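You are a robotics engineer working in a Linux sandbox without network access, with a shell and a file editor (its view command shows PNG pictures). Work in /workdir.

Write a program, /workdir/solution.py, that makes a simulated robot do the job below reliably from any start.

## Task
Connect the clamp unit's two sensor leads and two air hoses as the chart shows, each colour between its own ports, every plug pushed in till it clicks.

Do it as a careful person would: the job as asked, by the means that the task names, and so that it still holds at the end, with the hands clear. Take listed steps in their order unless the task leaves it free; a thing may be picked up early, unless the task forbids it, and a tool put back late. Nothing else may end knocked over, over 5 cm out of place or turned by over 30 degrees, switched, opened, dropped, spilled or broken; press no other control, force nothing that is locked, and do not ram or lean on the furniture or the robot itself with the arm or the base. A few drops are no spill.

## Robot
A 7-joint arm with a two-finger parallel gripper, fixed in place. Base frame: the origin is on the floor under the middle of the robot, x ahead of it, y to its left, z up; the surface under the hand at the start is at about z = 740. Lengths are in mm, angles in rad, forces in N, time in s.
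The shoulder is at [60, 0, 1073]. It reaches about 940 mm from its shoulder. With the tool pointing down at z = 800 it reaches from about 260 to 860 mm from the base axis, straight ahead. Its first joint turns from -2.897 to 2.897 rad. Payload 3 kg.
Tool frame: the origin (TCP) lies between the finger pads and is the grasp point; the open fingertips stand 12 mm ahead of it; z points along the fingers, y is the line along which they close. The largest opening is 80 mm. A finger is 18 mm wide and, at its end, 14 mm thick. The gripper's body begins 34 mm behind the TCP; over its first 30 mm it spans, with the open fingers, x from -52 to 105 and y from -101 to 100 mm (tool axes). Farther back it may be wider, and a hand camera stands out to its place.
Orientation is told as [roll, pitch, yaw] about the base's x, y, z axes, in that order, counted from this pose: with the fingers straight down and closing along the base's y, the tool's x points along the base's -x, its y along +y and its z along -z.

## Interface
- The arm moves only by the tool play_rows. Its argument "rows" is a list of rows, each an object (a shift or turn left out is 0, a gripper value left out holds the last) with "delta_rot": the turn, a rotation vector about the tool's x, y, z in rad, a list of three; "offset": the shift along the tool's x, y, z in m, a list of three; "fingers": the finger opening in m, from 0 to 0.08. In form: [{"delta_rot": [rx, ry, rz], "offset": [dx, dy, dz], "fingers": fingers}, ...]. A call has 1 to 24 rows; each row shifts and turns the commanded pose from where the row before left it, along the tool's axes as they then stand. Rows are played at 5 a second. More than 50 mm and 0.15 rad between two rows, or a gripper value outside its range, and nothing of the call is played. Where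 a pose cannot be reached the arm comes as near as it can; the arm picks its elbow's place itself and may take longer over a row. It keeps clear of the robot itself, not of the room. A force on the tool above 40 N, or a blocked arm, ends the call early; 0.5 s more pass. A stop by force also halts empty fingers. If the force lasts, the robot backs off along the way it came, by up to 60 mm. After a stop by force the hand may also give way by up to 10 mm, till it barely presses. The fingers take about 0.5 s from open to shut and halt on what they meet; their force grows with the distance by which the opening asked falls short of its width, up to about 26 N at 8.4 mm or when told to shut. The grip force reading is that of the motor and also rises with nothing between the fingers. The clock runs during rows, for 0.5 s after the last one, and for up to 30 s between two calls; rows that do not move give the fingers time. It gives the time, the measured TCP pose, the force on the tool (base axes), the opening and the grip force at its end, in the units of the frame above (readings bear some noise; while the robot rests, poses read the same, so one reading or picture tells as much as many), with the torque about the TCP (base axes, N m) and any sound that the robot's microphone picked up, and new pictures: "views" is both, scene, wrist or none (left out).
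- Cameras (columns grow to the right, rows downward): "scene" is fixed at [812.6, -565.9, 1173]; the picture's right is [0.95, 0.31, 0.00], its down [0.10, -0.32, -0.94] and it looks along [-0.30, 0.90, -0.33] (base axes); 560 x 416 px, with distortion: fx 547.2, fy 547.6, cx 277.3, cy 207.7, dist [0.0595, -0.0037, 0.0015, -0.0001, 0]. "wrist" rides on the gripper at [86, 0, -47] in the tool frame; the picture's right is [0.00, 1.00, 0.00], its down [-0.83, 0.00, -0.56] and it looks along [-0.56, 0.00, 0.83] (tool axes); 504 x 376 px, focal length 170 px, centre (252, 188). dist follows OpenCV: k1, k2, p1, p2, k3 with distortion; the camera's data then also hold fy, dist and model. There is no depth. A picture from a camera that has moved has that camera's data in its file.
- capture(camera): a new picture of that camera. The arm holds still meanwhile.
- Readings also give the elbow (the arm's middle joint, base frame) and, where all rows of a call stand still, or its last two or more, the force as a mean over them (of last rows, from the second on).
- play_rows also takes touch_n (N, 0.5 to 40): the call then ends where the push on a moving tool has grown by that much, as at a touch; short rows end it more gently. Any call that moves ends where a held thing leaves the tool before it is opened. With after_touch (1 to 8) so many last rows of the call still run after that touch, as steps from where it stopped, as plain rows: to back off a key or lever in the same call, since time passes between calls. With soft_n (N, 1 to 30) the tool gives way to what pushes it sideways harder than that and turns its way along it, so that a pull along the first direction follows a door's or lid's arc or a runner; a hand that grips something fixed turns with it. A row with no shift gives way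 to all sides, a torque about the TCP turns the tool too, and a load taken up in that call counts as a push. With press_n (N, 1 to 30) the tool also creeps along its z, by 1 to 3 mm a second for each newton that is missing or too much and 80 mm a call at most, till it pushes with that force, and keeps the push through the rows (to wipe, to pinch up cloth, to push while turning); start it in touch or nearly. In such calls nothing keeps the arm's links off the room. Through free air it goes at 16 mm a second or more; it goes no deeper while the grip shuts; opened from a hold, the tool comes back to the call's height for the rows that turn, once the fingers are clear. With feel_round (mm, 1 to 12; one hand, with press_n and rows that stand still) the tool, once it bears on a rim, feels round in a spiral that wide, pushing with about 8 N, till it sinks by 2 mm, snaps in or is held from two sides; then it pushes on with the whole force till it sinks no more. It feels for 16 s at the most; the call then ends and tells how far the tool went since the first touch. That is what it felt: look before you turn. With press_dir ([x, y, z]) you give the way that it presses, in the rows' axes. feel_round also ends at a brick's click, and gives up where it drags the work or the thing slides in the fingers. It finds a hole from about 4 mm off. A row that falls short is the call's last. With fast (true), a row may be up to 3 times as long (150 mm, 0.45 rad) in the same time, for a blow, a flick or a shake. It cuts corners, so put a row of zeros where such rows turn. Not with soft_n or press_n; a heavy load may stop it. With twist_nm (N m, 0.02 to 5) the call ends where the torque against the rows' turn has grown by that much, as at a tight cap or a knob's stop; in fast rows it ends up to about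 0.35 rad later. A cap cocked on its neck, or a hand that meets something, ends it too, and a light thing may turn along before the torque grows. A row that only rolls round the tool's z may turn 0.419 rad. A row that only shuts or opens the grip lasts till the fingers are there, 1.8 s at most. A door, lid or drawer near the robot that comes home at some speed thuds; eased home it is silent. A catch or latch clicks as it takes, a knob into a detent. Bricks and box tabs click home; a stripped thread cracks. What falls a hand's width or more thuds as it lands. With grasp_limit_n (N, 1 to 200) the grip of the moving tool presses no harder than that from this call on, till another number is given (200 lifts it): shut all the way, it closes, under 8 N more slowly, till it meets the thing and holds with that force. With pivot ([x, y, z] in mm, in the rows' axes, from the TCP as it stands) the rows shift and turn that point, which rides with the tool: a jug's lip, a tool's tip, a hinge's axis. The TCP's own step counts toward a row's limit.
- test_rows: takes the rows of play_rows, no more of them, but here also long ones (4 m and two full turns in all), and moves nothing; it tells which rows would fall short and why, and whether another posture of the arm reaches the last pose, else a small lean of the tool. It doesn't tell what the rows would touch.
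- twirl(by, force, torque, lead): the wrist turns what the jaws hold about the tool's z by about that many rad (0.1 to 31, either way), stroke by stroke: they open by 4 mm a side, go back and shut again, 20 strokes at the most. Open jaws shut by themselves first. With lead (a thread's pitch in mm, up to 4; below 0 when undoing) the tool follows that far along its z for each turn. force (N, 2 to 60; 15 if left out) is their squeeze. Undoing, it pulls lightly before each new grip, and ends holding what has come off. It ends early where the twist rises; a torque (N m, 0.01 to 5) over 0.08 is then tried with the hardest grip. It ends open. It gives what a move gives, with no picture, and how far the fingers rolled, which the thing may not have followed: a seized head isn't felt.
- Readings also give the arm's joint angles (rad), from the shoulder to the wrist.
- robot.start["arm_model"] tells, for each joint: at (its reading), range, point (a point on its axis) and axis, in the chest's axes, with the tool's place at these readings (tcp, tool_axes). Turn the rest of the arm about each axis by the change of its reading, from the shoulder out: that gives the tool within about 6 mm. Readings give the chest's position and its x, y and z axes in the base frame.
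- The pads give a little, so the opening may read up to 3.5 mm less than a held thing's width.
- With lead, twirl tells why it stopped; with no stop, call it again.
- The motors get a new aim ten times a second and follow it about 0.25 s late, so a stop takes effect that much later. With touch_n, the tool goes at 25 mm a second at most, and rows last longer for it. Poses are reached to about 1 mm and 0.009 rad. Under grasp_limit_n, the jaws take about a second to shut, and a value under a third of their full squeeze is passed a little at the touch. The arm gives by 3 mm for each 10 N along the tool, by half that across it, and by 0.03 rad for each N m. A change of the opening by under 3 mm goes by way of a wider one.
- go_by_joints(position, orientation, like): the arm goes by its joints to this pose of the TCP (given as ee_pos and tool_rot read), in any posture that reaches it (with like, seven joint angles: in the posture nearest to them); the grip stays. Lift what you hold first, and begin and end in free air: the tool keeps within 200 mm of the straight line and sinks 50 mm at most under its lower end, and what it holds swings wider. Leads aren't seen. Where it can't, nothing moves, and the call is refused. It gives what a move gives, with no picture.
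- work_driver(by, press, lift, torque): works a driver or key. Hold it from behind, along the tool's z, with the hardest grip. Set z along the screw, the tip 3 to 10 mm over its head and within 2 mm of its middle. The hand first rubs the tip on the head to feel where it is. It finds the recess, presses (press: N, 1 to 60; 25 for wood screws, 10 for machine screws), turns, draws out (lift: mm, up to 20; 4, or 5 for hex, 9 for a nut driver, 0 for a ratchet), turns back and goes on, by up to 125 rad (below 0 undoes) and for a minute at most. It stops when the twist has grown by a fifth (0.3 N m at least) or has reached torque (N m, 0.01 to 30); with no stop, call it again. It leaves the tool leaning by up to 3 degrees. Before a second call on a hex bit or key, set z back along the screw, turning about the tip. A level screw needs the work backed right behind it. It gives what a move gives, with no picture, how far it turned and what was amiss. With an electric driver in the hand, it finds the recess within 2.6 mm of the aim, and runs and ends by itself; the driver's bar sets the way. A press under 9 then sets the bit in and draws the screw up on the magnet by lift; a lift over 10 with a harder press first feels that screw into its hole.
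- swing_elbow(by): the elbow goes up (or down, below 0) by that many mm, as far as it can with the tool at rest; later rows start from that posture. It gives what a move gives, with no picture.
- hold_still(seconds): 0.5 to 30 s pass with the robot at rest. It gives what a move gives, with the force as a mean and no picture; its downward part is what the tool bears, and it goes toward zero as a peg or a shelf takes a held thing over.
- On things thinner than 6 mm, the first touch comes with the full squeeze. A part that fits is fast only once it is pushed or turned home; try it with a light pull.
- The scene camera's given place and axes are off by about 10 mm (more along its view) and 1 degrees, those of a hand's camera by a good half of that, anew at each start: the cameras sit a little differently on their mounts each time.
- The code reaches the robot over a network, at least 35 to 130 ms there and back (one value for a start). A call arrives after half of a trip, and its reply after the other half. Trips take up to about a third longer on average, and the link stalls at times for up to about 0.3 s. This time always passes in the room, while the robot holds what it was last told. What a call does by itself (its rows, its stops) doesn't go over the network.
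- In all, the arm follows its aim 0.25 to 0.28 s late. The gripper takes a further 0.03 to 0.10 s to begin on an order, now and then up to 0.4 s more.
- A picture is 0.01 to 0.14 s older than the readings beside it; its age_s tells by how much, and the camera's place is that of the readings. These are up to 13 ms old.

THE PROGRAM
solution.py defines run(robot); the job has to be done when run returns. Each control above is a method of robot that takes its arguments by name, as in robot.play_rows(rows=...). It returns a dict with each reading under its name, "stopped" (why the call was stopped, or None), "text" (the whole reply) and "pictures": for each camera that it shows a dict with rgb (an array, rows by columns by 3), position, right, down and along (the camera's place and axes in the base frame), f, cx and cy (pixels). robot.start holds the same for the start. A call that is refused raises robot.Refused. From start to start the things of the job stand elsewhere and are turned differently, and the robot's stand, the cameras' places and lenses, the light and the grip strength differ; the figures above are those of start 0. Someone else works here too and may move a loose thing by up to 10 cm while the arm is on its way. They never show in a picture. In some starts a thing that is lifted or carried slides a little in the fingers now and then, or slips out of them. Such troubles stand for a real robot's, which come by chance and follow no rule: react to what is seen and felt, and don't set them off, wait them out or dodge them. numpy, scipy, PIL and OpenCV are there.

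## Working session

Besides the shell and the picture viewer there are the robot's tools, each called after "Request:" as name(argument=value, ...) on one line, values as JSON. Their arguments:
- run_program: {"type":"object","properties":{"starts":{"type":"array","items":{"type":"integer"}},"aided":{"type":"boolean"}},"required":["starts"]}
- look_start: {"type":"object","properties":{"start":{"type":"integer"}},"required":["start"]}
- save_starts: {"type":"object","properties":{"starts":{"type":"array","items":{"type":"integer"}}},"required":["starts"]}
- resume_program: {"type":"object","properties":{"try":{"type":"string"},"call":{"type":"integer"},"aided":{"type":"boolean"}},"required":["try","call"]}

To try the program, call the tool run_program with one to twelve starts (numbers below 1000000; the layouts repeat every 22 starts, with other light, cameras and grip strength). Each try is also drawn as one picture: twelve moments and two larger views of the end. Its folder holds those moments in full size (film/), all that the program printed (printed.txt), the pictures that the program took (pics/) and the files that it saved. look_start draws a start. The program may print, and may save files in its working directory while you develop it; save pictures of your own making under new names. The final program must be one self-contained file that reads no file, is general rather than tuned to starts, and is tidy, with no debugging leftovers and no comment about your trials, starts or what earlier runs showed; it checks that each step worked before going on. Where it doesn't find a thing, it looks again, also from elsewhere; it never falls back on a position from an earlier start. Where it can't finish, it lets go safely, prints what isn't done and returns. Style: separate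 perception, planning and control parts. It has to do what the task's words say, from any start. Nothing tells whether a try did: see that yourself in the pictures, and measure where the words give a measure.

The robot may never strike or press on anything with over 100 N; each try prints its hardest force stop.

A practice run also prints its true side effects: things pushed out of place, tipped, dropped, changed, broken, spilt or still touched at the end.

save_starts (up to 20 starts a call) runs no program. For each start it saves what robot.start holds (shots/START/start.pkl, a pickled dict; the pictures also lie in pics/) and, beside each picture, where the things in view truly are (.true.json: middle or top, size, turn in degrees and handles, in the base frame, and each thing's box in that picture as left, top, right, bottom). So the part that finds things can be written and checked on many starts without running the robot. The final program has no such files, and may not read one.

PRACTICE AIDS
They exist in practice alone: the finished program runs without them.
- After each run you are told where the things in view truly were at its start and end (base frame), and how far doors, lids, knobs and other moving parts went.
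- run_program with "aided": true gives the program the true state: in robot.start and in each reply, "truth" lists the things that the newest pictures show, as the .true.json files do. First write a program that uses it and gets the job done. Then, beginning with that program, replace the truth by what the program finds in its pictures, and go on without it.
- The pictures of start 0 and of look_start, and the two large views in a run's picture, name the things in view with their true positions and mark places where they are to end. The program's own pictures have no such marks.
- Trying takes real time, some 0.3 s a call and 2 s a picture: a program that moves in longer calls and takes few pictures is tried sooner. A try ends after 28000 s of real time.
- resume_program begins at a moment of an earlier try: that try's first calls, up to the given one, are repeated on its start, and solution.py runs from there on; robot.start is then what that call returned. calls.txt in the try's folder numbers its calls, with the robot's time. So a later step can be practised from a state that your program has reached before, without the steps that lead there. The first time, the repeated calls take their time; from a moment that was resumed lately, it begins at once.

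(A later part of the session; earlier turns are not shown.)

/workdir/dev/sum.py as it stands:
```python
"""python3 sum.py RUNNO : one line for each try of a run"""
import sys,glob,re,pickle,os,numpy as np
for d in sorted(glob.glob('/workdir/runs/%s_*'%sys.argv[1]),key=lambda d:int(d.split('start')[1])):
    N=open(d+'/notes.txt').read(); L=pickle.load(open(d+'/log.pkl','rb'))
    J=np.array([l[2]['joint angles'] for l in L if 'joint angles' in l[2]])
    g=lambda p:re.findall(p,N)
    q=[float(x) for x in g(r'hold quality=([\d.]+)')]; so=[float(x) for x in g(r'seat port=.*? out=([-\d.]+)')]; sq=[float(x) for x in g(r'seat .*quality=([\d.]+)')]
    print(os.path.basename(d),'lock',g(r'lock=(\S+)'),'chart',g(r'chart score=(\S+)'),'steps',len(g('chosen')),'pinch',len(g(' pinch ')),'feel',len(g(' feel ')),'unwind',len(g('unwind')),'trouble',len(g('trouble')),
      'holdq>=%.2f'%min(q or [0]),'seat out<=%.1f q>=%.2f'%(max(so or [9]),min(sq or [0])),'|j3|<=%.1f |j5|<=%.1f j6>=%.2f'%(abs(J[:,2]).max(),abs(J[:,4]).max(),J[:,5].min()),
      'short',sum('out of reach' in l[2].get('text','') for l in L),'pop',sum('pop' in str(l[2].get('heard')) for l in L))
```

```bash
cd /workdir; python3 dev/sum.py 023; grep -v " seat \| pull \|colour=red\|colour=blue\|colour=yellow" runs/023_start58/notes.txt | cut -c1-140 | head -50; cd dev; python3 show.py c 023_start58 1 300 | grep "stopped" | grep -v "as much"
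```

```text
023_start54 lock ['0.81'] chart ['1.00'] steps 9 pinch 1 feel 0 unwind 0 trouble 0 holdq>=0.86 seat out<=0.5 q>=0.76 |j3|<=0.6 |j5|<=0.6 j6>=0.17 short 0 pop 0
023_start55 lock ['0.79'] chart ['0.50'] steps 9 pinch 1 feel 1 unwind 0 trouble 0 holdq>=0.85 seat out<=0.0 q>=0.78 |j3|<=1.1 |j5|<=0.9 j6>=0.11 short 0 pop 0
023_start56 lock ['0.76'] chart ['1.00'] steps 10 pinch 2 feel 0 unwind 0 trouble 0 holdq>=0.89 seat out<=1.0 q>=0.75 |j3|<=0.9 |j5|<=0.8 j6>=0.19 short 0 pop 0
023_start57 lock ['0.75'] chart ['1.00'] steps 13 pinch 4 feel 2 unwind 0 trouble 1 holdq>=0.84 seat out<=0.5 q>=0.75 |j3|<=0.7 |j5|<=0.7 j6>=0.14 short 0 pop 0
023_start58 lock ['0.77'] chart ['0.99'] steps 16 pinch 8 feel 0 unwind 0 trouble 2 holdq>=0.84 seat out<=0.5 q>=0.76 |j3|<=0.7 |j5|<=0.8 j6>=0.16 short 0 pop 0
023_start59 lock ['0.77'] chart ['1.00'] steps 10 pinch 2 feel 0 unwind 0 trouble 0 holdq>=0.87 seat out<=0.0 q>=0.77 |j3|<=1.0 |j5|<=1.0 j6>=0.20 short 0 pop 0
023_start60 lock ['0.79'] chart ['1.00'] steps 9 pinch 1 feel 0 unwind 0 trouble 0 holdq>=0.85 seat out<=-0.5 q>=0.80 |j3|<=0.8 |j5|<=0.8 j6>=0.25 short 0 pop 0
023_start61 lock ['0.78'] chart ['1.00'] steps 9 pinch 1 feel 0 unwind 0 trouble 0 holdq>=0.86 seat out<=0.0 q>=0.81 |j3|<=1.1 |j5|<=0.8 j6>=0.11 short 0 pop 0
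023_start62 lock ['0.79'] chart ['1.00'] steps 10 pinch 2 feel 2 unwind 0 trouble 0 holdq>=0.84 seat out<=0.0 q>=0.82 |j3|<=0.8 |j5|<=0.8 j6>=0.26 short 0 pop 0
023_start63 lock ['0.81'] chart ['1.00'] steps 11 pinch 2 feel 0 unwind 0 trouble 1 holdq>=0.86 seat out<=0.0 q>=0.78 |j3|<=0.7 |j5|<=0.7 j6>=0.16 short 0 pop 0
023_start67 lock ['0.81'] chart ['1.00'] steps 9 pinch 1 feel 0 unwind 0 trouble 0 holdq>=0.90 seat out<=0.5 q>=0.77 |j3|<=1.2 |j5|<=1.0 j6>=0.12 short 0 pop 0
10 calibration lock=0.77 misfit=0.11 count=8 unit=[464.3,504.1,791.7]
11 chart score=0.99 read=True
14 ends colour=green at=(-61,114,-20d) (-108,131,-17d) covered=0 step=Grasp cost=93.95 landing=None port=sensor 2
14 chosen colour=green
16 close off=[-0.8,0.2,0.0] turn=-0.03 cost=7.20 pitch=-0.12
21 grip width=13.60
23 hold quality=0.92 moved=[-2.2,0.5,-4.3] tip=0.37 width=13.10
25 push clicked=True miss=[-0.1,-0.8,0.4]
30 ends colour=green at=(-38,-59,61d) covered=0 step=Drag cost=113.61 landing=None port=
30 chosen colour=green
32 cable shift=0.50 turn=-0.00
37 pinch short=0.00 width=2.70 pitch=0.00 at=(73,-122,47d) to=(-21,-196,-7d)
43 ends colour=green at=(-15,-81,71d) covered=0 step=Drag cost=101.42 landing=None port=
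43 chosen colour=green
45 cable shift=0.50 turn=-0.04
51 pinch short=1.00 width=2.40 pitch=0.00 at=(101,-119,66d) to=(128,-205,42d)
57 ends colour=green at=(46,-72,1d) covered=0 step=Drag cost=50.82 landing=None port=
57 chosen colour=green
59 cable shift=5.50 turn=0.20
64 pinch short=0.00 width=9.80 pitch=0.00 at=(19,-151,-11d) to=(136,-197,35d)
64 trouble text=the cable was missed
68 ends colour=green at=(46,-72,2d) covered=0 step=Drag cost=44.08 landing=None port=
68 chosen colour=green
70 cable shift=0.50 turn=-0.00
75 pinch short=-0.20 width=2.60 pitch=0.00 at=(60,-158,16d) to=(97,-212,28d)
82 ends colour=green at=(87,-125,-38d) covered=0 step=Drag cost=37.58 landing=None port=
82 chosen colour=green
84 cable shift=0.00 turn=-0.00
89 pinch short=-0.10 width=2.40 pitch=0.00 at=(48,-175,-34d) to=(80,-199,0d)
96 ends colour=green at=(88,-125,-32d) covered=0 step=Drag cost=45.98 landing=None port=
96 chosen colour=green
98 cable shift=0.00 turn=0.04
103 pinch short=0.50 width=2.50 pitch=0.00 at=(45,-196,-22d) to=(135,-202,38d)
110 ends colour=green at=(108,-140,-37d) covered=0 step=Grasp cost=0.00 landing=None port=hub 1
110 chosen colour=green
112 close off=[-0.9,0.5,0.0] turn=-0.01 cost=0.00 pitch=0.00
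117 grip width=13.40
119 hold quality=0.93 moved=[-1.4,0.4,0.6] tip=-0.42 width=13.40
121 push clicked=True miss=[0.1,-0.1,0.0]
128 close off=[-2.0,0.8,0.0] turn=-0.01 cost=0.00 pitch=0.00
133 grip width=13.40
135 hold quality=0.91 moved=[-0.1,0.4,0.1] tip=-0.03 width=13.40
137 push clicked=True miss=[-0.0,1.1,-0.2]
144 close off=[-0.1,0.3,0.0] turn=0.01 cost=0.00 pitch=0.00
149 grip width=13.40
151 hold quality=0.93 moved=[-1.0,0.3,0.9] tip=0.55 width=13.40
153 push clicked=True miss=[0.4,-0.0,0.0]
161 close off=[0.3,0.5,0.0] turn=-0.02 cost=0.00 pitch=0.00
166 grip width=13.50
168 hold quality=0.84 moved=[-0.1,0.4,-0.2] tip=3.03 width=13.50
64 ['set_fingers', 'pinch'] {} 4 [  18.8 -150.7  -39.2] F [-0.5 -0.2  0.1] 9.8  stopped in row 1: the force on the tool passed its limit at 
182 ['set_fingers', 'pinch'] {} 4 [ 355.2 -101.7  -38.5] F [ 0.1 -0.1  0.4] 12.9  stopped in row 1: the force on the tool passed its limit at 
```

```bash
cd /workdir && ls && wc -l src/*.py
```

```text
__pycache__
bak
build.sh
dev
pics
runs
shots
solution.py
src
start0
v
  194 src/10_base.py
   67 src/20_view.py
  163 src/30_unit.py
   52 src/40_chart.py
  333 src/50_leads.py
  525 src/60_plan.py
  109 src/70_arm.py
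  317 src/80_survey.py
  123 src/90_job.py
 1883 total
```

```bash
cd /workdir && cat src/90_job.py
```

```text
class Job:
    """Takes one step after another, looking anew before each, till all ports hold their plugs."""
    MOST_STEPS, MOST_SETBACKS = 100, 24

    def __init__(self, arm, site):
        self.arm, self.site, self.hand = arm, site, Hand(arm, site)
        self.setbacks = dict.fromkeys(site.wiring, 0)       # steps with a lead since its last plug went in
        self.failures = dict.fromkeys(site.wiring, 0)       # its steps that failed in a row
        self.tried = []                                     # where the fingers went since a plug last went in
        self.doubtful, self.strained = set(), set()         # ports to make sure of by touch: now, and at the end
        self.felt = set()                                   # those that were made sure of
        self.sounds_heeded = 0

    def plan(self, colours, leads):
        """Chooses the next step with one of these leads. For one that is stuck, that is a tug."""
        site = self.site
        steps = {colour: plan_step(site, leads, colour, self.tried) for colour in colours}
        costs = {colour: np.inf if step is None else step.cost + 70 * (self.failures[colour] % 3)
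                 for colour, step in steps.items()}
        for colour, cost in costs.items():
            if cost > DEAR and len(leads[colour].points) and (site.anchors(colour) or min(costs.values()) > DEAR):
                tug = plan_tug(site, self.hand.trace(leads, colour), colour, self.tried)
                note("tug", colour=colour, instead=cost, cost=tug and tug.cost, rise=tug and tug.rise)  # DEV
                if tug is not None and tug.cost < cost:
                    steps[colour] = tug
        keep("leads", (dict(self.site.connected), list(self.tried), {c: (_plain(l.plugs), l.cables, l.covered, l.points, l.distance) for c, l in leads.items()}))  # DEV
        for colour, step in steps.items(): note("ends", colour=colour, at=" ".join(place_of(self.site, plug) for plug in leads[colour].plugs), covered=leads[colour].covered, step=type(step).__name__, cost=step and step.cost, landing=getattr(step, 'hoist', None) and self.site.unit.to_local(step.hoist.landing)[:2], port=getattr(step, "port", ""))  # DEV
        if not any(steps.values()):
            for colour in colours:
                self.setbacks[colour] += 4
            raise Trouble("no way was found to a plug of the %s lead" % " or ".join(colours))
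        return choose_step(site, leads, filter(None, steps.values()))

    def advance(self, colours):
        """Connects one plug of these leads, or brings it to a better place."""
        hand = self.hand
        leads = hand.find_leads(colours, thorough=min(self.setbacks[colour] for colour in colours) // 3)
        step = self.plan(colours, leads)
        note("chosen", colour=step.colour)  # DEV
        self.setbacks[step.colour] += 1
        self.failures[step.colour] += 1
        self.tried.append(step.tool.origin)
        if isinstance(step, Drag):
            hand.pinch(step)
            hand.drag(step)
        else:
            self.connect(step, leads)
        self.failures[step.colour] = 0

    def connect(self, step, leads):
        hand = self.hand
        hand.take(step)
        hand.carry(step)
        try:
            hand.insert(step.colour, step.port)
        except Trouble:
            hand.put_down_at = resting_pose(self.site, leads, step, self.tried)
            raise
        self.setbacks[step.colour] = 0
        self.tried.clear()

    def inspect(self):
        """Looks at the connected ports and gives those whose plug does not show as home."""
        site, amiss = self.site, set()
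        for air in (False, True):
            ports = [port for port in site.connected if is_air_port(port) == air]
            if not ports:
                continue
            sight = self.hand.sight_from(site.before((np.mean([PORTS[port] for port in ports]), -10, 95)))
            for port in ports:
                out, quality = sight.seat_fit(site.connected[port], site.seated(port))
                note("seat", port=port, out=out, quality=quality)  # DEV
                if quality < 0.5 or out > 0.9:
                    amiss.add(port)
        return amiss

    def step(self):
        """Does the next thing; tells whether there is more to do."""
        self.arm.unwind()
        colours = next_colours(self.site, self.setbacks)
        if self.arm.heard(self.sounds_heeded, "pop"):       # a plug has left its catch
            self.sounds_heeded, self.felt = len(self.arm.sounds), set()
            self.doubtful = self.inspect() or set(self.site.connected)
        elif self.doubtful:
            port = self.doubtful.pop()
            self.hand.push_again(port)
            self.felt.add(port)
        elif colours:
            if min(self.setbacks[colour] for colour in colours) >= self.MOST_SETBACKS:
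                return False
            self.advance(colours)
        else:
            self.doubtful = ((self.inspect() | self.strained) & set(self.site.connected)) - self.felt
            return bool(self.doubtful)
        return True

    def run(self):
        for _ in range(self.MOST_STEPS):
            try:
                if not self.step():
                    break
            except (Trouble, ValueError, self.arm.robot.Refused) as trouble:
                print("Setback:", trouble)
                note("trouble", text=str(trouble))  # DEV
                if "force" in str(self.arm.reply["stopped"]):       # a lead may have pulled at its plugs
                    self.strained, self.felt = set(self.site.connected), set()
                self.hand.let_go()
        self.arm.move(*self.hand.way_to(self.site.before(MIDDLE_PLACE)))


def run(robot):
    arm, site = Arm(robot), None
    try:
        site = survey(arm)
        keep("site", (arm.mount, site.unit, site.chart))  # DEV
        Job(arm, site).run()
    except (Trouble, robot.Refused) as trouble:
        print("Stopped:", trouble)
    if site is None:
        print("Not done: no lead is connected.")
        return
    missing = ["%s to %s" % (colour, port) for colour in site.wiring for port in site.free_ports(colour)]
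    print("Not done: " + ", ".join(missing) if missing else "All eight plugs have clicked into their ports.")
```

```bash
cd /workdir && cat src/60_plan.py
```

```text
# ======================================================================================
# Planning
# ======================================================================================

WRIST_BEHIND, WRIST_ASIDE = 207.0, 88.0     # from the TCP: along the tool, and towards the shoulder
WRIST_REACH, NEAREST = 703.0, 300.0         # from the shoulder; the TCP from the shoulder's axis
WRIST_MIDDLE, WRIST_RANGE = 0.785, 2.7      # of the tool's yaw less its bearing from the shoulder
PITCHES = (0.0, -0.12, -0.24)               # the tool leans back to reach farther
SKEWS = (0.0, 0.2, 0.38, 0.55)              # between the fingers and a cable that they pinch
OPENING = 24.0                              # of the fingers, to go round a plug or a cable
GRIP_BEHIND = 4.0                           # the TCP behind a held plug's middle
HOVER = 30.0                                # over a grip, for a close look
DRAG_LIFT = 17.0                            # of the fingers while they draw a cable
HOIST, HOIST_REACH = 435.0, 690.0           # over the bench, where a lead hangs free; the reach up there
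HANG_BEHIND = 40.0                          # a hanging lead behind the TCP
FRONT_LIMIT = -215.0                        # before the ports: cables are not drawn nearer to the bench's edge
MARGIN = 6.0                                # between the hand and the equipment
DEAR = 200.0                                # the cost of a step that is not likely to work


def box_points(low, high, step):
    """Points on a box's faces."""
    points = lattice(*[np.linspace(a, b, int(np.ceil((b - a) / step)) + 1) for a, b in zip(low, high)])
    return points[(np.isclose(points, low) | np.isclose(points, high)).any(1)]


HAND_POINTS = np.concatenate([box_points(low, high, 12.0 if high[2] > -60 else 30.0)
                              for low, high in hand_boxes(OPENING)])
PLUG_POINTS = box_points((BOOT_END, -7, -7), (NUT_FRONT + 13, 7, 7), 7.0)


def wrist_turn(tool):
    """How far the wrist's last joint is from the middle of its range."""
    return wrap(tool_yaw(tool) - yaw_of(tool.origin - SHOULDER) - WRIST_MIDDLE)


def reachable(tool, spare=0.0):
    along = tool.axes[:, 2]
    wrist = tool.origin - WRIST_BEHIND * along - SHOULDER
    aside = wrist - (wrist @ along) * along
    wrist = wrist - WRIST_ASIDE * aside / np.linalg.norm(aside)
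    return (np.linalg.norm(wrist) < WRIST_REACH - spare and abs(wrist_turn(tool)) < WRIST_RANGE
            and np.linalg.norm((tool.origin - SHOULDER)[:2]) > NEAREST)


def perch(bearing, pitch=-0.1):
    """A pose high over the bench, well clear of all that stands on it."""
    return tool_pose(SHOULDER + 440 * heading(bearing), bearing, pitch)


def glide(start, goal, step=25.0):
    """Poses on the straight way to the goal, turning the way round that the wrist allows."""
    shift, tip = goal.origin - start.origin, tool_pitch(goal) - tool_pitch(start)
    turn = (wrist_turn(goal) - wrist_turn(start)
            + wrap(yaw_of(goal.origin - SHOULDER) - yaw_of(start.origin - SHOULDER)))
    count = int(np.ceil(max(np.linalg.norm(shift) / step, np.hypot(turn, tip) / 0.13, 1)))
    return [tool_pose(start.origin + share * shift, tool_yaw(start) + share * turn, tool_pitch(start) + share * tip)
            for share in np.arange(1, count) / count] + [goal]


def arch(start, goal, rise):
    """Poses that lift a pinched cable and take it to over the goal, so much higher midway."""
    poses = [start] + glide(start, goal, 15)
    lifts = DRAG_LIFT + rise * np.sqrt(np.abs(np.sin(np.linspace(0, np.pi, len(poses)))))
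    return [pose.moved(UP * lift) for pose, lift in zip(poses, lifts)]


@dataclass
class Site:
    """The equipment on the bench, the wiring that is asked for, and the colour in each port so far."""
    unit: Pose
    chart: Pose
    wiring: dict
    connected: dict = field(default_factory=dict)

    @property
    def bench(self):
        return self.unit.origin[2] - PORT_HEIGHT

    def free_ports(self, colour):
        return [port for port in self.wiring[colour] if port not in self.connected]

    def seats(self, colour):
        """The poses of a lead's plugs that are in their ports."""
        return [self.seated(port) for port in self.wiring[colour] if port in self.connected]

    def anchors(self, colour):
        return [seat.origin for seat in self.seats(colour)]

    def before(self, place, yaw=0.0, pitch=0.0, roll=0.0):
        return tool_pose(self.unit.to_world(place), facing(self.unit) + yaw, pitch, roll)

    def over_bench(self, place, yaw, pitch, gap):
        """The tool's pose with the fingers' lowest corner so far over the bench."""
        return at_height(tool_pose(place, yaw, pitch),
                         self.bench + gap + FINGERTIP * np.cos(pitch) + 9 * abs(np.sin(pitch)))

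    def seated(self, port, out=0.0):
        """The pose of a plug in a port, or so far out of it."""
        return lying(self.unit.to_world([PORTS[port], -NUT_FRONT - out, 0]), facing(self.unit))

    def solids(self):
        plugs = [Solid.box(self.seated(port), (BOOT_END - 8, -7, -7), (NUT_FRONT, 7, 7)) for port in self.connected]
        return unit_solids(self.unit) + [chart_solid(self.chart)] + plugs

    def clearance(self, tools, held=None):
        """The least distance of the hand, and of a plug in it, from the equipment."""
        points = HAND_POINTS if held is None else np.r_[HAND_POINTS, held.to_world(PLUG_POINTS)]
        points = np.concatenate([tool.to_world(points) for tool in tools])
        return min(solid.distance(points).min() for solid in self.solids())

    def route(self, start, goal, height, held=None):
        """A clear way that rises to at least this height, crosses the bench and ends over the goal."""
        depths = [self.unit.to_local(tool.origin)[1] for tool in (start, goal)]
        for rise in (0, 25, 60, 120):
            first, last = (at_height(tool, max(height + rise, tool.origin[2])) for tool in (start, goal))
            needed = min(MARGIN, self.clearance([first, last], held)) - 0.5
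            for lane in (-50, -90, -130):
                corners = [tool.moved(self.unit.axes[:, 1] * min(lane - depth, 0))
                           for tool, depth in zip((first, last), depths)]
                way = glide(first, corners[0]) + glide(*corners) + glide(corners[1], last)
                if needed > 0 and self.clearance(way, held) >= needed:
                    return [first] + way
        raise Trouble("there is no clear way for the hand")

    def towing_route(self, start, last, held):
        """A way for a plug that tows its lead: wide round the unit's corner, to leave the lead in the open."""
        first = at_height(start, last.origin[2])
        aside = (start.origin - last.origin) @ self.unit.axes[:, 0]
        wide = last.moved(self.unit.axes @ [0.15 * aside, -100 * ramp(abs(aside), 80, 250), 0])
        plate = unit_solids(self.unit)[0]
        for back in np.arange(0, 240, 30):
            corner = first.moved(-back * self.unit.axes[:, 1])
            gaps = plate.distance(np.linspace(*(at_height(tool, self.bench + 5).origin for tool in (corner, wide))))
            way = glide(first, corner) + glide(corner, wide) + glide(wide, last)
            if gaps.min() > 30 and reachable(corner) and reachable(wide) and self.clearance(way, held) > MARGIN:
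                return [first] + way
        return self.route(start, last, last.origin[2], held)

    def hoisting_route(self, start, goal, hoist, held):
        """A way that lifts a lead till it hangs free of the others, and lays it out towards the goal."""
        inward, outward = self.unit.axes[:, 1], (hoist.middle - SHOULDER) * [1, 1, 0]
        middle = SHOULDER + outward * min(1.0, HOIST_REACH / np.linalg.norm(outward))
        top = at_height(tool_pose(middle, tool_yaw(start)), self.bench + HOIST)
        over = at_height(tool_pose(hoist.landing + HANG_BEHIND * inward, tool_yaw(goal)), self.bench + HOIST)
        corner = top.moved(inward * min((over.origin - top.origin) @ inward, 0))
        for rise in (50, 150, 280):
            stops = [start, start.moved(UP * rise), at_height(top, self.bench + 300), top, corner, over, goal]
            way = [pose for pair in zip(stops, stops[1:]) for pose in glide(*pair)]
            if self.clearance(way, held) > min(MARGIN, self.clearance([start, goal], held)) - 0.5:
                return way
        raise Trouble("there is no clear way to lift the lead")

    def lookout_over(self, place, height=105.0):
        """A pose from which the hand's camera sees a place from near by; None if there is none."""
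        x, y, _ = self.unit.to_local(place)
        poses = (self.before((x, y - back, height)) for back in np.arange(45, 300, 20))
        return next((pose for pose in poses if reachable(pose) and self.clearance([pose]) > 15), None)


@dataclass
class Hoist:
    """Lift a lead over its middle till it hangs free, and set its lower plug down on the landing."""
    middle: np.ndarray
    landing: np.ndarray


@dataclass
class Grasp:
    """Take a plug and put it into a port."""
    colour: str
    plug: Pose
    port: str
    tool: Pose
    cost: float
    hoist: Hoist = None


@dataclass
class Drag:
    """Pinch a cable and draw it, so that its plug comes to where it can be taken."""
    colour: str
    tool: Pose
    goal: Pose
    cost: float
    rise: float = 0.0


@dataclass
class Clutter:
    """Points of what lies on the bench."""
    cables: np.ndarray
    plugs: np.ndarray

    @classmethod
    def of(cls, leads, other_than=None, apart_from=None):
        """Of the leads other than that of one colour, apart from one plug."""
        leads = [lead for colour, lead in leads.items() if colour != other_than]
        plugs = [plug.to_world(PLUG_POINTS) for lead in leads for plug in lead.plugs if plug is not apart_from]
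        none = [np.zeros((0, 3))]
        return cls(np.concatenate(none + [lead.points for lead in leads]), np.concatenate(none + plugs))


def count_under(tool, points, lowest=-18.0):
    """How many points lie under or between the open fingers, no lower than this from the TCP."""
    local = tool_pose(tool.origin, tool_yaw(tool)).to_local(points)
    return int(((np.abs(local[:, :2]) < (11, OPENING / 2 + 16)).all(1) & (-local[:, 2] > lowest)).sum())


def gaps_to(points, line):
    """Each point's distance on the bench from the nearest of the line's points."""
    return np.linalg.norm(points[:, None, :2] - line[:, :2], axis=2).min(1, initial=np.inf)


def lengths_along(points, start):
    """How far each of a cable's points is from a start, along the cable."""
    points = np.r_[[start], points]
    gaps = np.linalg.norm(points[:, None] - points, axis=2)
    bridges = minimum_spanning_tree(gaps).toarray() > 0
    return dijkstra(gaps * ((gaps < 12) | bridges), directed=False, indices=0)[1:]


def tries_near(tried, place):
    return int((gaps_to(np.reshape(tried, (-1, 3)), place[None]) < 20).sum())


def best_grip(site, plug, clutter, spare=0.0):
    """The cost and the tool's pose of the best grip on a plug; no pose if there is none.

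    The fingers stay above cables that lie under them.
    """
    options = []
    for turn, pitch in lattice((0.0, 0.15, -0.15, 0.3, -0.3), PITCHES):
        pose = (plug.to_world([-GRIP_BEHIND, 0, 0]), yaw_of(plug.axes[:, 0]) + turn, pitch)
        cables, plugs = (count_under(tool_pose(*pose), points) for points in (clutter.cables, clutter.plugs))
        hooked = count_under(tool_pose(*pose), clutter.cables, lowest=12)
        cost = 45 * abs(turn) + 60 * abs(pitch) + np.sqrt([cables, plugs, hooked]) @ [5, 50, 20]
        options.append((cost, site.over_bench(*pose, 4.8 if cables > 2 else 2.0 + 4 * pitch)))
    for cost, tool in sorted(options, key=lambda option: option[0]):
        if reachable(tool, spare) and site.clearance([tool]) > MARGIN + spare - 1:
            return cost, tool
    return np.inf, None


def best_pinch(site, leads, colour, cable, indices, tried):
    """The cost, the tool's pose and the index of the best pinch on a stretch of cable, or None."""
    own, foreign, plugs = leads[colour].points, Clutter.of(leads, colour).cables, Clutter.of(leads).plugs
    options = []
    for i in indices[indices < len(cable) - 3]:
        yaw = yaw_of(cable[i - 2] - cable[i + 2])
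        bend = abs(wrap(yaw_of(cable[i - 3] - cable[i]) - yaw_of(cable[i] - cable[i + 3])))
        beside = own[gaps_to(own, cable[max(i - 6, 0):i + 7]) > 6]
        gap = max(cable[i, 2] - site.bench - 10, 0.8)
        cost = 0.6 * i + 10 * bend + 45 * tries_near(tried, cable[i])
        for turn in SKEWS + tuple(-np.array(SKEWS[1:])) + (np.pi,):
            level = tool_pose(cable[i], yaw + turn)
            counts = [count_under(level, points) for points in (beside, foreign, plugs)]
            hooked = count_under(level, np.r_[beside, foreign], lowest=16)      # would rest on the pads
            price = cost + np.sqrt(counts) @ [15, 35, 50] + 60 * np.sqrt(hooked) + 25 * min(abs(turn), 0.55)
            options += [(price + 60 * abs(pitch), site.over_bench(cable[i], yaw + turn, pitch, gap), i)
                        for pitch in PITCHES]
    options.sort(key=lambda option: option[0])
    return next((option for option in options
                 if reachable(option[1], 2) and site.clearance([option[1]]) > MARGIN + 3), None)


def is_raised(site, pinch):
    """Whether a pinch is meant for a cable that does not lie on the bench."""
    return pinch.origin[2] > site.bench + FINGERTIP + 5


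def pinches_anywhere(site, leads, colour, tried):
    """The best pinch on each stretch where a lead's cable runs nearly straight and level."""
    points = leads[colour].points
    for point in thinned(points, 12):
        near = points[gaps_to(points, point[None]) < 16]
        if len(near) >= 9:
            _, spread, axes = np.linalg.svd(near - near.mean(0), full_matrices=False)
            if spread[1] < 0.35 * spread[0] and abs(axes[0, 2]) < 0.6:
                stretch = near.mean(0) + np.outer(np.arange(-15, 16, 5), axes[0])
                yield from filter(None, [best_pinch(site, leads, colour, stretch, np.array([3]), tried)])


def trail(plug, pinch, shift, leash=0.0):
    """A plug's last pose and its track, as the cable that it trails on is drawn along a line."""
    track = [plug.origin[:2]]
    leash = max(leash, np.linalg.norm(pinch[:2] - track[0]))
    for share in np.linspace(0.1, 1, 10):
        hand = (pinch + share * shift)[:2]
        away = track[-1] - hand
        track.append(hand + away * min(1.0, leash / max(np.hypot(*away), 1.0)))
    track = np.c_[track, np.full(len(track), plug.origin[2])]
    moved = np.linalg.norm(track[-1] - track[0]) > 5
    return lying(track[-1], yaw_of(away)) if moved else plug, track


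def sweeping(site, others, track):
    """The price of drawing something through other cables; higher where they stand off the bench."""
    heights = others.cables[gaps_to(others.cables, track) < 14, 2] - site.bench
    return 1.5 * np.sqrt(len(heights)) + 6 * np.sqrt((heights > 15).sum())


def changes_side(site, anchor, before, after):
    """Whether a loose plug passes under its own cable, where that leaves its port, or ends there."""
    before, after = (np.array([before, after]) - anchor) @ site.unit.axes[:, 0]
    return after * np.sign(before) < 30


def drag_options(site, leads, colour, index, port, pinch):
    """The drags from one pinch: a first price, the tool's goal, and what would become of the plug."""
    cost, tool, i = pinch
    lead = leads[colour]
    plug, slack = lead.plugs[index], CABLE_LENGTH - 5.0 * i
    others = Clutter.of(leads, colour)
    for distance, turn in lattice((40, 65, 90, 120, 160, 200, 250, 310), np.linspace(-1.8, 1.8, 13)):
        shift = -distance * heading(facing(site.unit) + turn)
        hand = tool.origin + shift
        drawn, track = trail(plug, tool.origin, shift)
        x, y, _ = site.unit.to_local(drawn.origin)
        if (drawn is plug or y < -160 or site.unit.to_local(hand)[1] < FRONT_LIMIT
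                or any(np.linalg.norm(hand - anchor) > slack - 30 for anchor in site.anchors(colour))):
            continue
        mates = [trail(mate, tool.origin, shift, slack - 130)[0] for mate in lead.plugs if mate is not plug]
        bunching = sum(max(38 - np.linalg.norm(mate.origin - drawn.origin), 0) for mate in mates)
        swept = sweeping(site, others, np.r_[track, np.linspace(tool.origin, hand, 11)])
        askew = abs(wrap(yaw_of(drawn.axes[:, 0]) - facing(site.unit)))
        astray = max((x - UNIT_MIDDLE) * np.sign(UNIT_MIDDLE - PORTS[port]) - 40, 0)
        looped = any(changes_side(site, anchor, plug.origin, drawn.origin) for anchor in site.anchors(colour))
        price = (cost + 0.05 * distance + 0.02 * abs(x - PORTS[port]) + 0.3 * astray + 0.3 * max(y + 60, 0)
                 + 8 * askew + 5 * bunching + swept + 40 * looped)
        swing = wrap(yaw_of(drawn.origin - hand) - yaw_of(plug.origin - tool.origin))
        around = replace(others, plugs=np.concatenate([others.plugs] + [mate.to_world(PLUG_POINTS) for mate in mates]))
        yield price, tool, tool_pose(hand, tool_yaw(tool) + swing, tool_pitch(tool)), drawn, track, around


def plan_drag(site, leads, colour, index, port, tried):
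    """The best drag for one plug; None if there is none."""
    pinches = [best_pinch(site, leads, colour, leads[colour].cables[index], np.arange(*stretch), tried)
               for stretch in ((3, 10), (10, 20), (20, 34), (34, 46))]
    options = [option for pinch in pinches if pinch
               for option in drag_options(site, leads, colour, index, port, pinch)]
    best = None
    for price, tool, goal, drawn, track, around in sorted(options, key=lambda option: option[0]):
        if best is not None and 30 + price > best.cost:
            break
        gaps = np.min([solid.distance(track) for solid in site.solids()], axis=0)
        rubbing = max(min(gaps[0], 12) - gaps.min(), 0)
        if reachable(goal) and rubbing < 20:
            cost = 30 + price + 4 * rubbing + min(best_grip(site, drawn, around, 18)[0], 60)
            if (best is None or cost < best.cost) and site.clearance(glide(tool, goal)) > MARGIN - 2:
                best = Drag(colour, tool, goal, cost)
    return best


def tug_options(site, others, pinch, end, tail):
    """The tugs from one pinch, priced by where they would leave the end that trails so far behind it."""
    cost, tool, _ = pinch
    for distance, turn in lattice((50, 90, 140, 200, 260, 320), np.linspace(0, 2 * np.pi, 28, endpoint=False)):
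        hand = tool.origin + distance * heading(turn)
        if not -180 < site.unit.to_local(hand)[1] < -95:
            continue
        drawn, track = trail(lying(end, 0.0), tool.origin, hand - tool.origin, tail)
        room, moved = gaps_to(track[-1:], others.cables)[0], np.linalg.norm(drawn.origin - end)
        swept = 0 if is_raised(site, tool) else sweeping(site, others, np.linspace(tool.origin, hand, 21))
        price = (cost + 0.3 * tail + 0.05 * distance + swept + 70 * ramp(room, 70, 10)
                 + 0.3 * abs(site.unit.to_local(drawn.origin)[1] + 120) + 80 * ramp(moved, 60, 0))
        swing = wrap(yaw_of(drawn.origin - hand) - yaw_of(end - tool.origin))
        yield price, tool, site.over_bench(hand, tool_yaw(tool) + swing, tool_pitch(tool), 0.8)


def plan_tug(site, leads, colour, tried):
    """A drag that draws any stretch of a lead into the open, for when its plugs can't be got at."""
    lead, others, options = leads[colour], Clutter.of(leads, colour), []
    if len(lead.points) < 20:
        return None
    roots = [seat.to_world([BOOT_END, 0, 0]) for seat in site.seats(colour)]
    lengths = lengths_along(lead.points, (roots or lead.points)[0])
    if not roots:
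        lengths = lengths_along(lead.points, lead.points[lengths.argmax()])
    end = lead.points[np.argsort(lengths)[-4]]
    for pinch in pinches_anywhere(site, leads, colour, tried):
        length = lengths[gaps_to(lead.points, pinch[1].origin[None]).argmin()]
        tail = 0.8 * max(CABLE_LENGTH - length, 0)
        options += [option + (0.85 * length,) for option in tug_options(site, others, pinch, end, tail)]
    for price, tool, goal, leash in sorted(options, key=lambda option: option[0]):
        rise = min(tool.origin[2] - goal.origin[2], 60.0) if is_raised(site, tool) else 0.0
        way = arch(tool, goal, rise) + [goal]
        spans = [[np.linalg.norm(pose.origin - root) for pose in way] for root in roots]
        if (all(max(span) <= max(span[0], leash) for span in spans) and all(map(reachable, way))
                and site.clearance(way) > MARGIN - 2):
            return Drag(colour, tool, goal, DEAR / 2 + price, rise)
    return None


def plan_grasp(site, leads, colour, plug, port, tried):
    """The best grasp of one plug; None if there is none. Failed tries speak against it."""
    cost, tool = best_grip(site, plug, Clutter.of(leads, apart_from=plug), 3)
    return None if tool is None else Grasp(colour, plug, port, tool, cost + 25 * tries_near(tried, plug.origin) ** 2)


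def assign_ports(site, plugs, ports):
    """Pairs plugs (by index) with ports so that the lead won't cross itself; the leading plug is first."""
    across = [site.unit.to_local(plug.origin)[0] for plug in plugs]
    order, ports = np.argsort(across), sorted(ports, key=PORTS.get)
    if plugs and np.mean(across) < np.mean([PORTS[port] for port in ports]):
        order, ports = order[::-1], ports[::-1]
    return list(zip(order, ports))


def low_steps(site, leads, colour, tried):
    """The steps that leave a lead on the bench."""
    steps = []
    for rank, (index, port) in enumerate(assign_ports(site, leads[colour].plugs, site.free_ports(colour))):
        options = [plan_grasp(site, leads, colour, leads[colour].plugs[index], port, tried)]
        if options[0] is None or options[0].cost > 35:
            options.append(plan_drag(site, leads, colour, index, port, tried))
        steps += [replace(step, cost=step.cost + 80 * rank) for step in filter(None, options)]
        if any(step.cost < 80 for step in steps):
            break
    return steps


def open_spots(site, others):
    """Places on the bench before the unit, and what speaks against laying a plug on each."""
    places = lattice(np.arange(-200, 541, 30), (-110, -135, -160), [PLUG_RADIUS - PORT_HEIGHT])
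    spots = site.unit.to_world(places)
    grips = [best_grip(site, lying(spot, yaw_of(site.unit.axes[:, 0])), others, 12)[0] for spot in spots]
    room = gaps_to(spots, np.r_[others.cables, others.plugs])
    return spots, 60 * ramp(room, 70, 10) + np.minimum(grips, 60) + 0.1 * np.abs(places[:, 1] + 130)


def hoist_steps(site, leads, colour, tried):
    """The grasps that lift a lead clear of the others on the way to its first port."""
    lead, others, steps = leads[colour], Clutter.of(leads, colour), []
    spots, prices = open_spots(site, others)
    prices += 200 * (gaps_to(spots + HANG_BEHIND * site.unit.axes[:, 1], SHOULDER[None]) > HOIST_REACH + 20)
    across = site.unit.to_local(spots)[:, 0]
    for port, other in (site.wiring[colour], site.wiring[colour][::-1]):
        end = site.seated(port, 45).origin
        backwards = (across - PORTS[port]) * (PORTS[other] - PORTS[port]) < 0
        crossed = [(gaps_to(np.r_[others.cables, others.plugs], np.linspace(spot, end, 20)) < 12).sum()
                   for spot in spots]
        spans = gaps_to(spots, end[None])
        costs = prices + 40 * backwards + 0.4 * np.abs(spans - 260) + 200 * ramp(spans, 280, 330) + 5 * np.sqrt(crossed)
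        hoist = Hoist(lead.points.mean(0), spots[costs.argmin()])
        grasps = filter(None, [plan_grasp(site, leads, colour, plug, port, tried) for plug in lead.plugs])
        steps += [replace(grasp, cost=30 + 0.5 * costs.min() + grasp.cost, hoist=hoist) for grasp in grasps]
    return steps


def resting_pose(site, leads, step, tried):
    """Where to lay down a plug that did not go in. A begun lead is drawn straight, to undo loops."""
    if not site.anchors(step.colour):
        return site.over_bench(site.seated(step.port, 100).origin, facing(site.unit), 0, 2)
    anchor, along = site.anchors(step.colour)[0], site.unit.axes[:, 0]
    spots, prices = open_spots(site, Clutter.of(leads, step.colour))
    sides = np.sign((spots - anchor) @ along)
    backwards = sides != np.sign((site.seated(step.port).origin - anchor) @ along)
    failures = (sides[:, None] == np.sign((np.array(tried) - anchor) @ along)).sum(1)
    spot = spots[np.argmin(prices + np.abs(gaps_to(spots, anchor[None]) - 255) + 50 * backwards + 35 * failures)]
    return best_grip(site, lying(spot, yaw_of(spot - anchor)), Clutter.of({}))[1]


def loose_points(site, leads, colour):
    """Points of the other leads that still have a loose end."""
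    clutter = Clutter.of({other: lead for other, lead in leads.items() if site.free_ports(other)}, colour)
    return np.r_[clutter.cables, clutter.plugs]


def tangles(site, leads, colour):
    """Whether another loose lead lies across this one, or between it and its ports."""
    own = Clutter.of({colour: leads[colour]})
    ends = [site.seated(port, 100).origin for port in site.wiring[colour]]
    hull = cv2.convexHull(np.r_[own.cables, own.plugs, ends][:, :2].astype(np.float32))
    return sum(cv2.pointPolygonTest(hull, (x, y), False) > 0 for x, y, _ in loose_points(site, leads, colour)) > 4


def crosses_itself(lead):
    cables = [cable[:, :2] for cable in lead.cables if len(cable) > 2] or [np.zeros((0, 2))]
    points = np.concatenate([cable[1:-1] for cable in cables])
    ways = np.concatenate([cable[2:] - cable[:-2] for cable in cables])
    ways /= np.linalg.norm(ways, axis=1, keepdims=True)
    return ((np.linalg.norm(points[:, None] - points, axis=2) < 4) & (np.abs(ways @ ways.T) < 0.85)).any()


def buries(site, leads, colour):
    """Whether a plug of another lead lies where this one's loop is to be."""
    low, high = sorted(PORTS[port] for port in site.wiring[colour])
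    places = site.unit.to_local(Clutter.of(leads, colour).plugs)
    return ((places[:, :2] > (low - 30, -210)) & (places[:, :2] < (high + 30, -10))).all(1).any()


def plan_step(site, leads, colour, tried):
    """The cheapest next step with one lead; None if there is none."""
    if len(leads[colour].points) == 0:
        return None
    steps = low_steps(site, leads, colour, tried)
    if not site.anchors(colour) and (tangles(site, leads, colour) or crosses_itself(leads[colour])):
        steps = [replace(step, cost=step.cost + 40) for step in steps if isinstance(step, Drag)]
        steps += hoist_steps(site, leads, colour, tried)
    return min(steps, key=lambda step: step.cost, default=None)


def next_colours(site, setbacks):
    """The leads to choose from: those of the first kind that is still loose, unless they keep failing."""
    def urgency(colour):
        return setbacks[colour] // 8, is_air_port(site.wiring[colour][0])

    waiting = [colour for colour in site.wiring if site.free_ports(colour)]
    return [colour for colour in waiting if urgency(colour) == min(map(urgency, waiting))]


def choose_step(site, leads, steps):
    """Of the steps for several leads: one that is begun first, or the one on top, or the nearer one."""
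    def cost(step):
        colour = step.colour
        away = abs(site.unit.to_local(step.tool.origin)[0] - UNIT_MIDDLE)
        missing = len(site.free_ports(colour)) - len(leads[colour].plugs)
        begun = bool(site.anchors(colour)) and not tangles(site, leads, colour)
        return (0.4 * step.cost + 6 * min(leads[colour].covered, 6) + 0.2 * away + 40 * missing
                + 60 * buries(site, leads, colour) - 130 * begun)

    return min(steps, key=cost)
```

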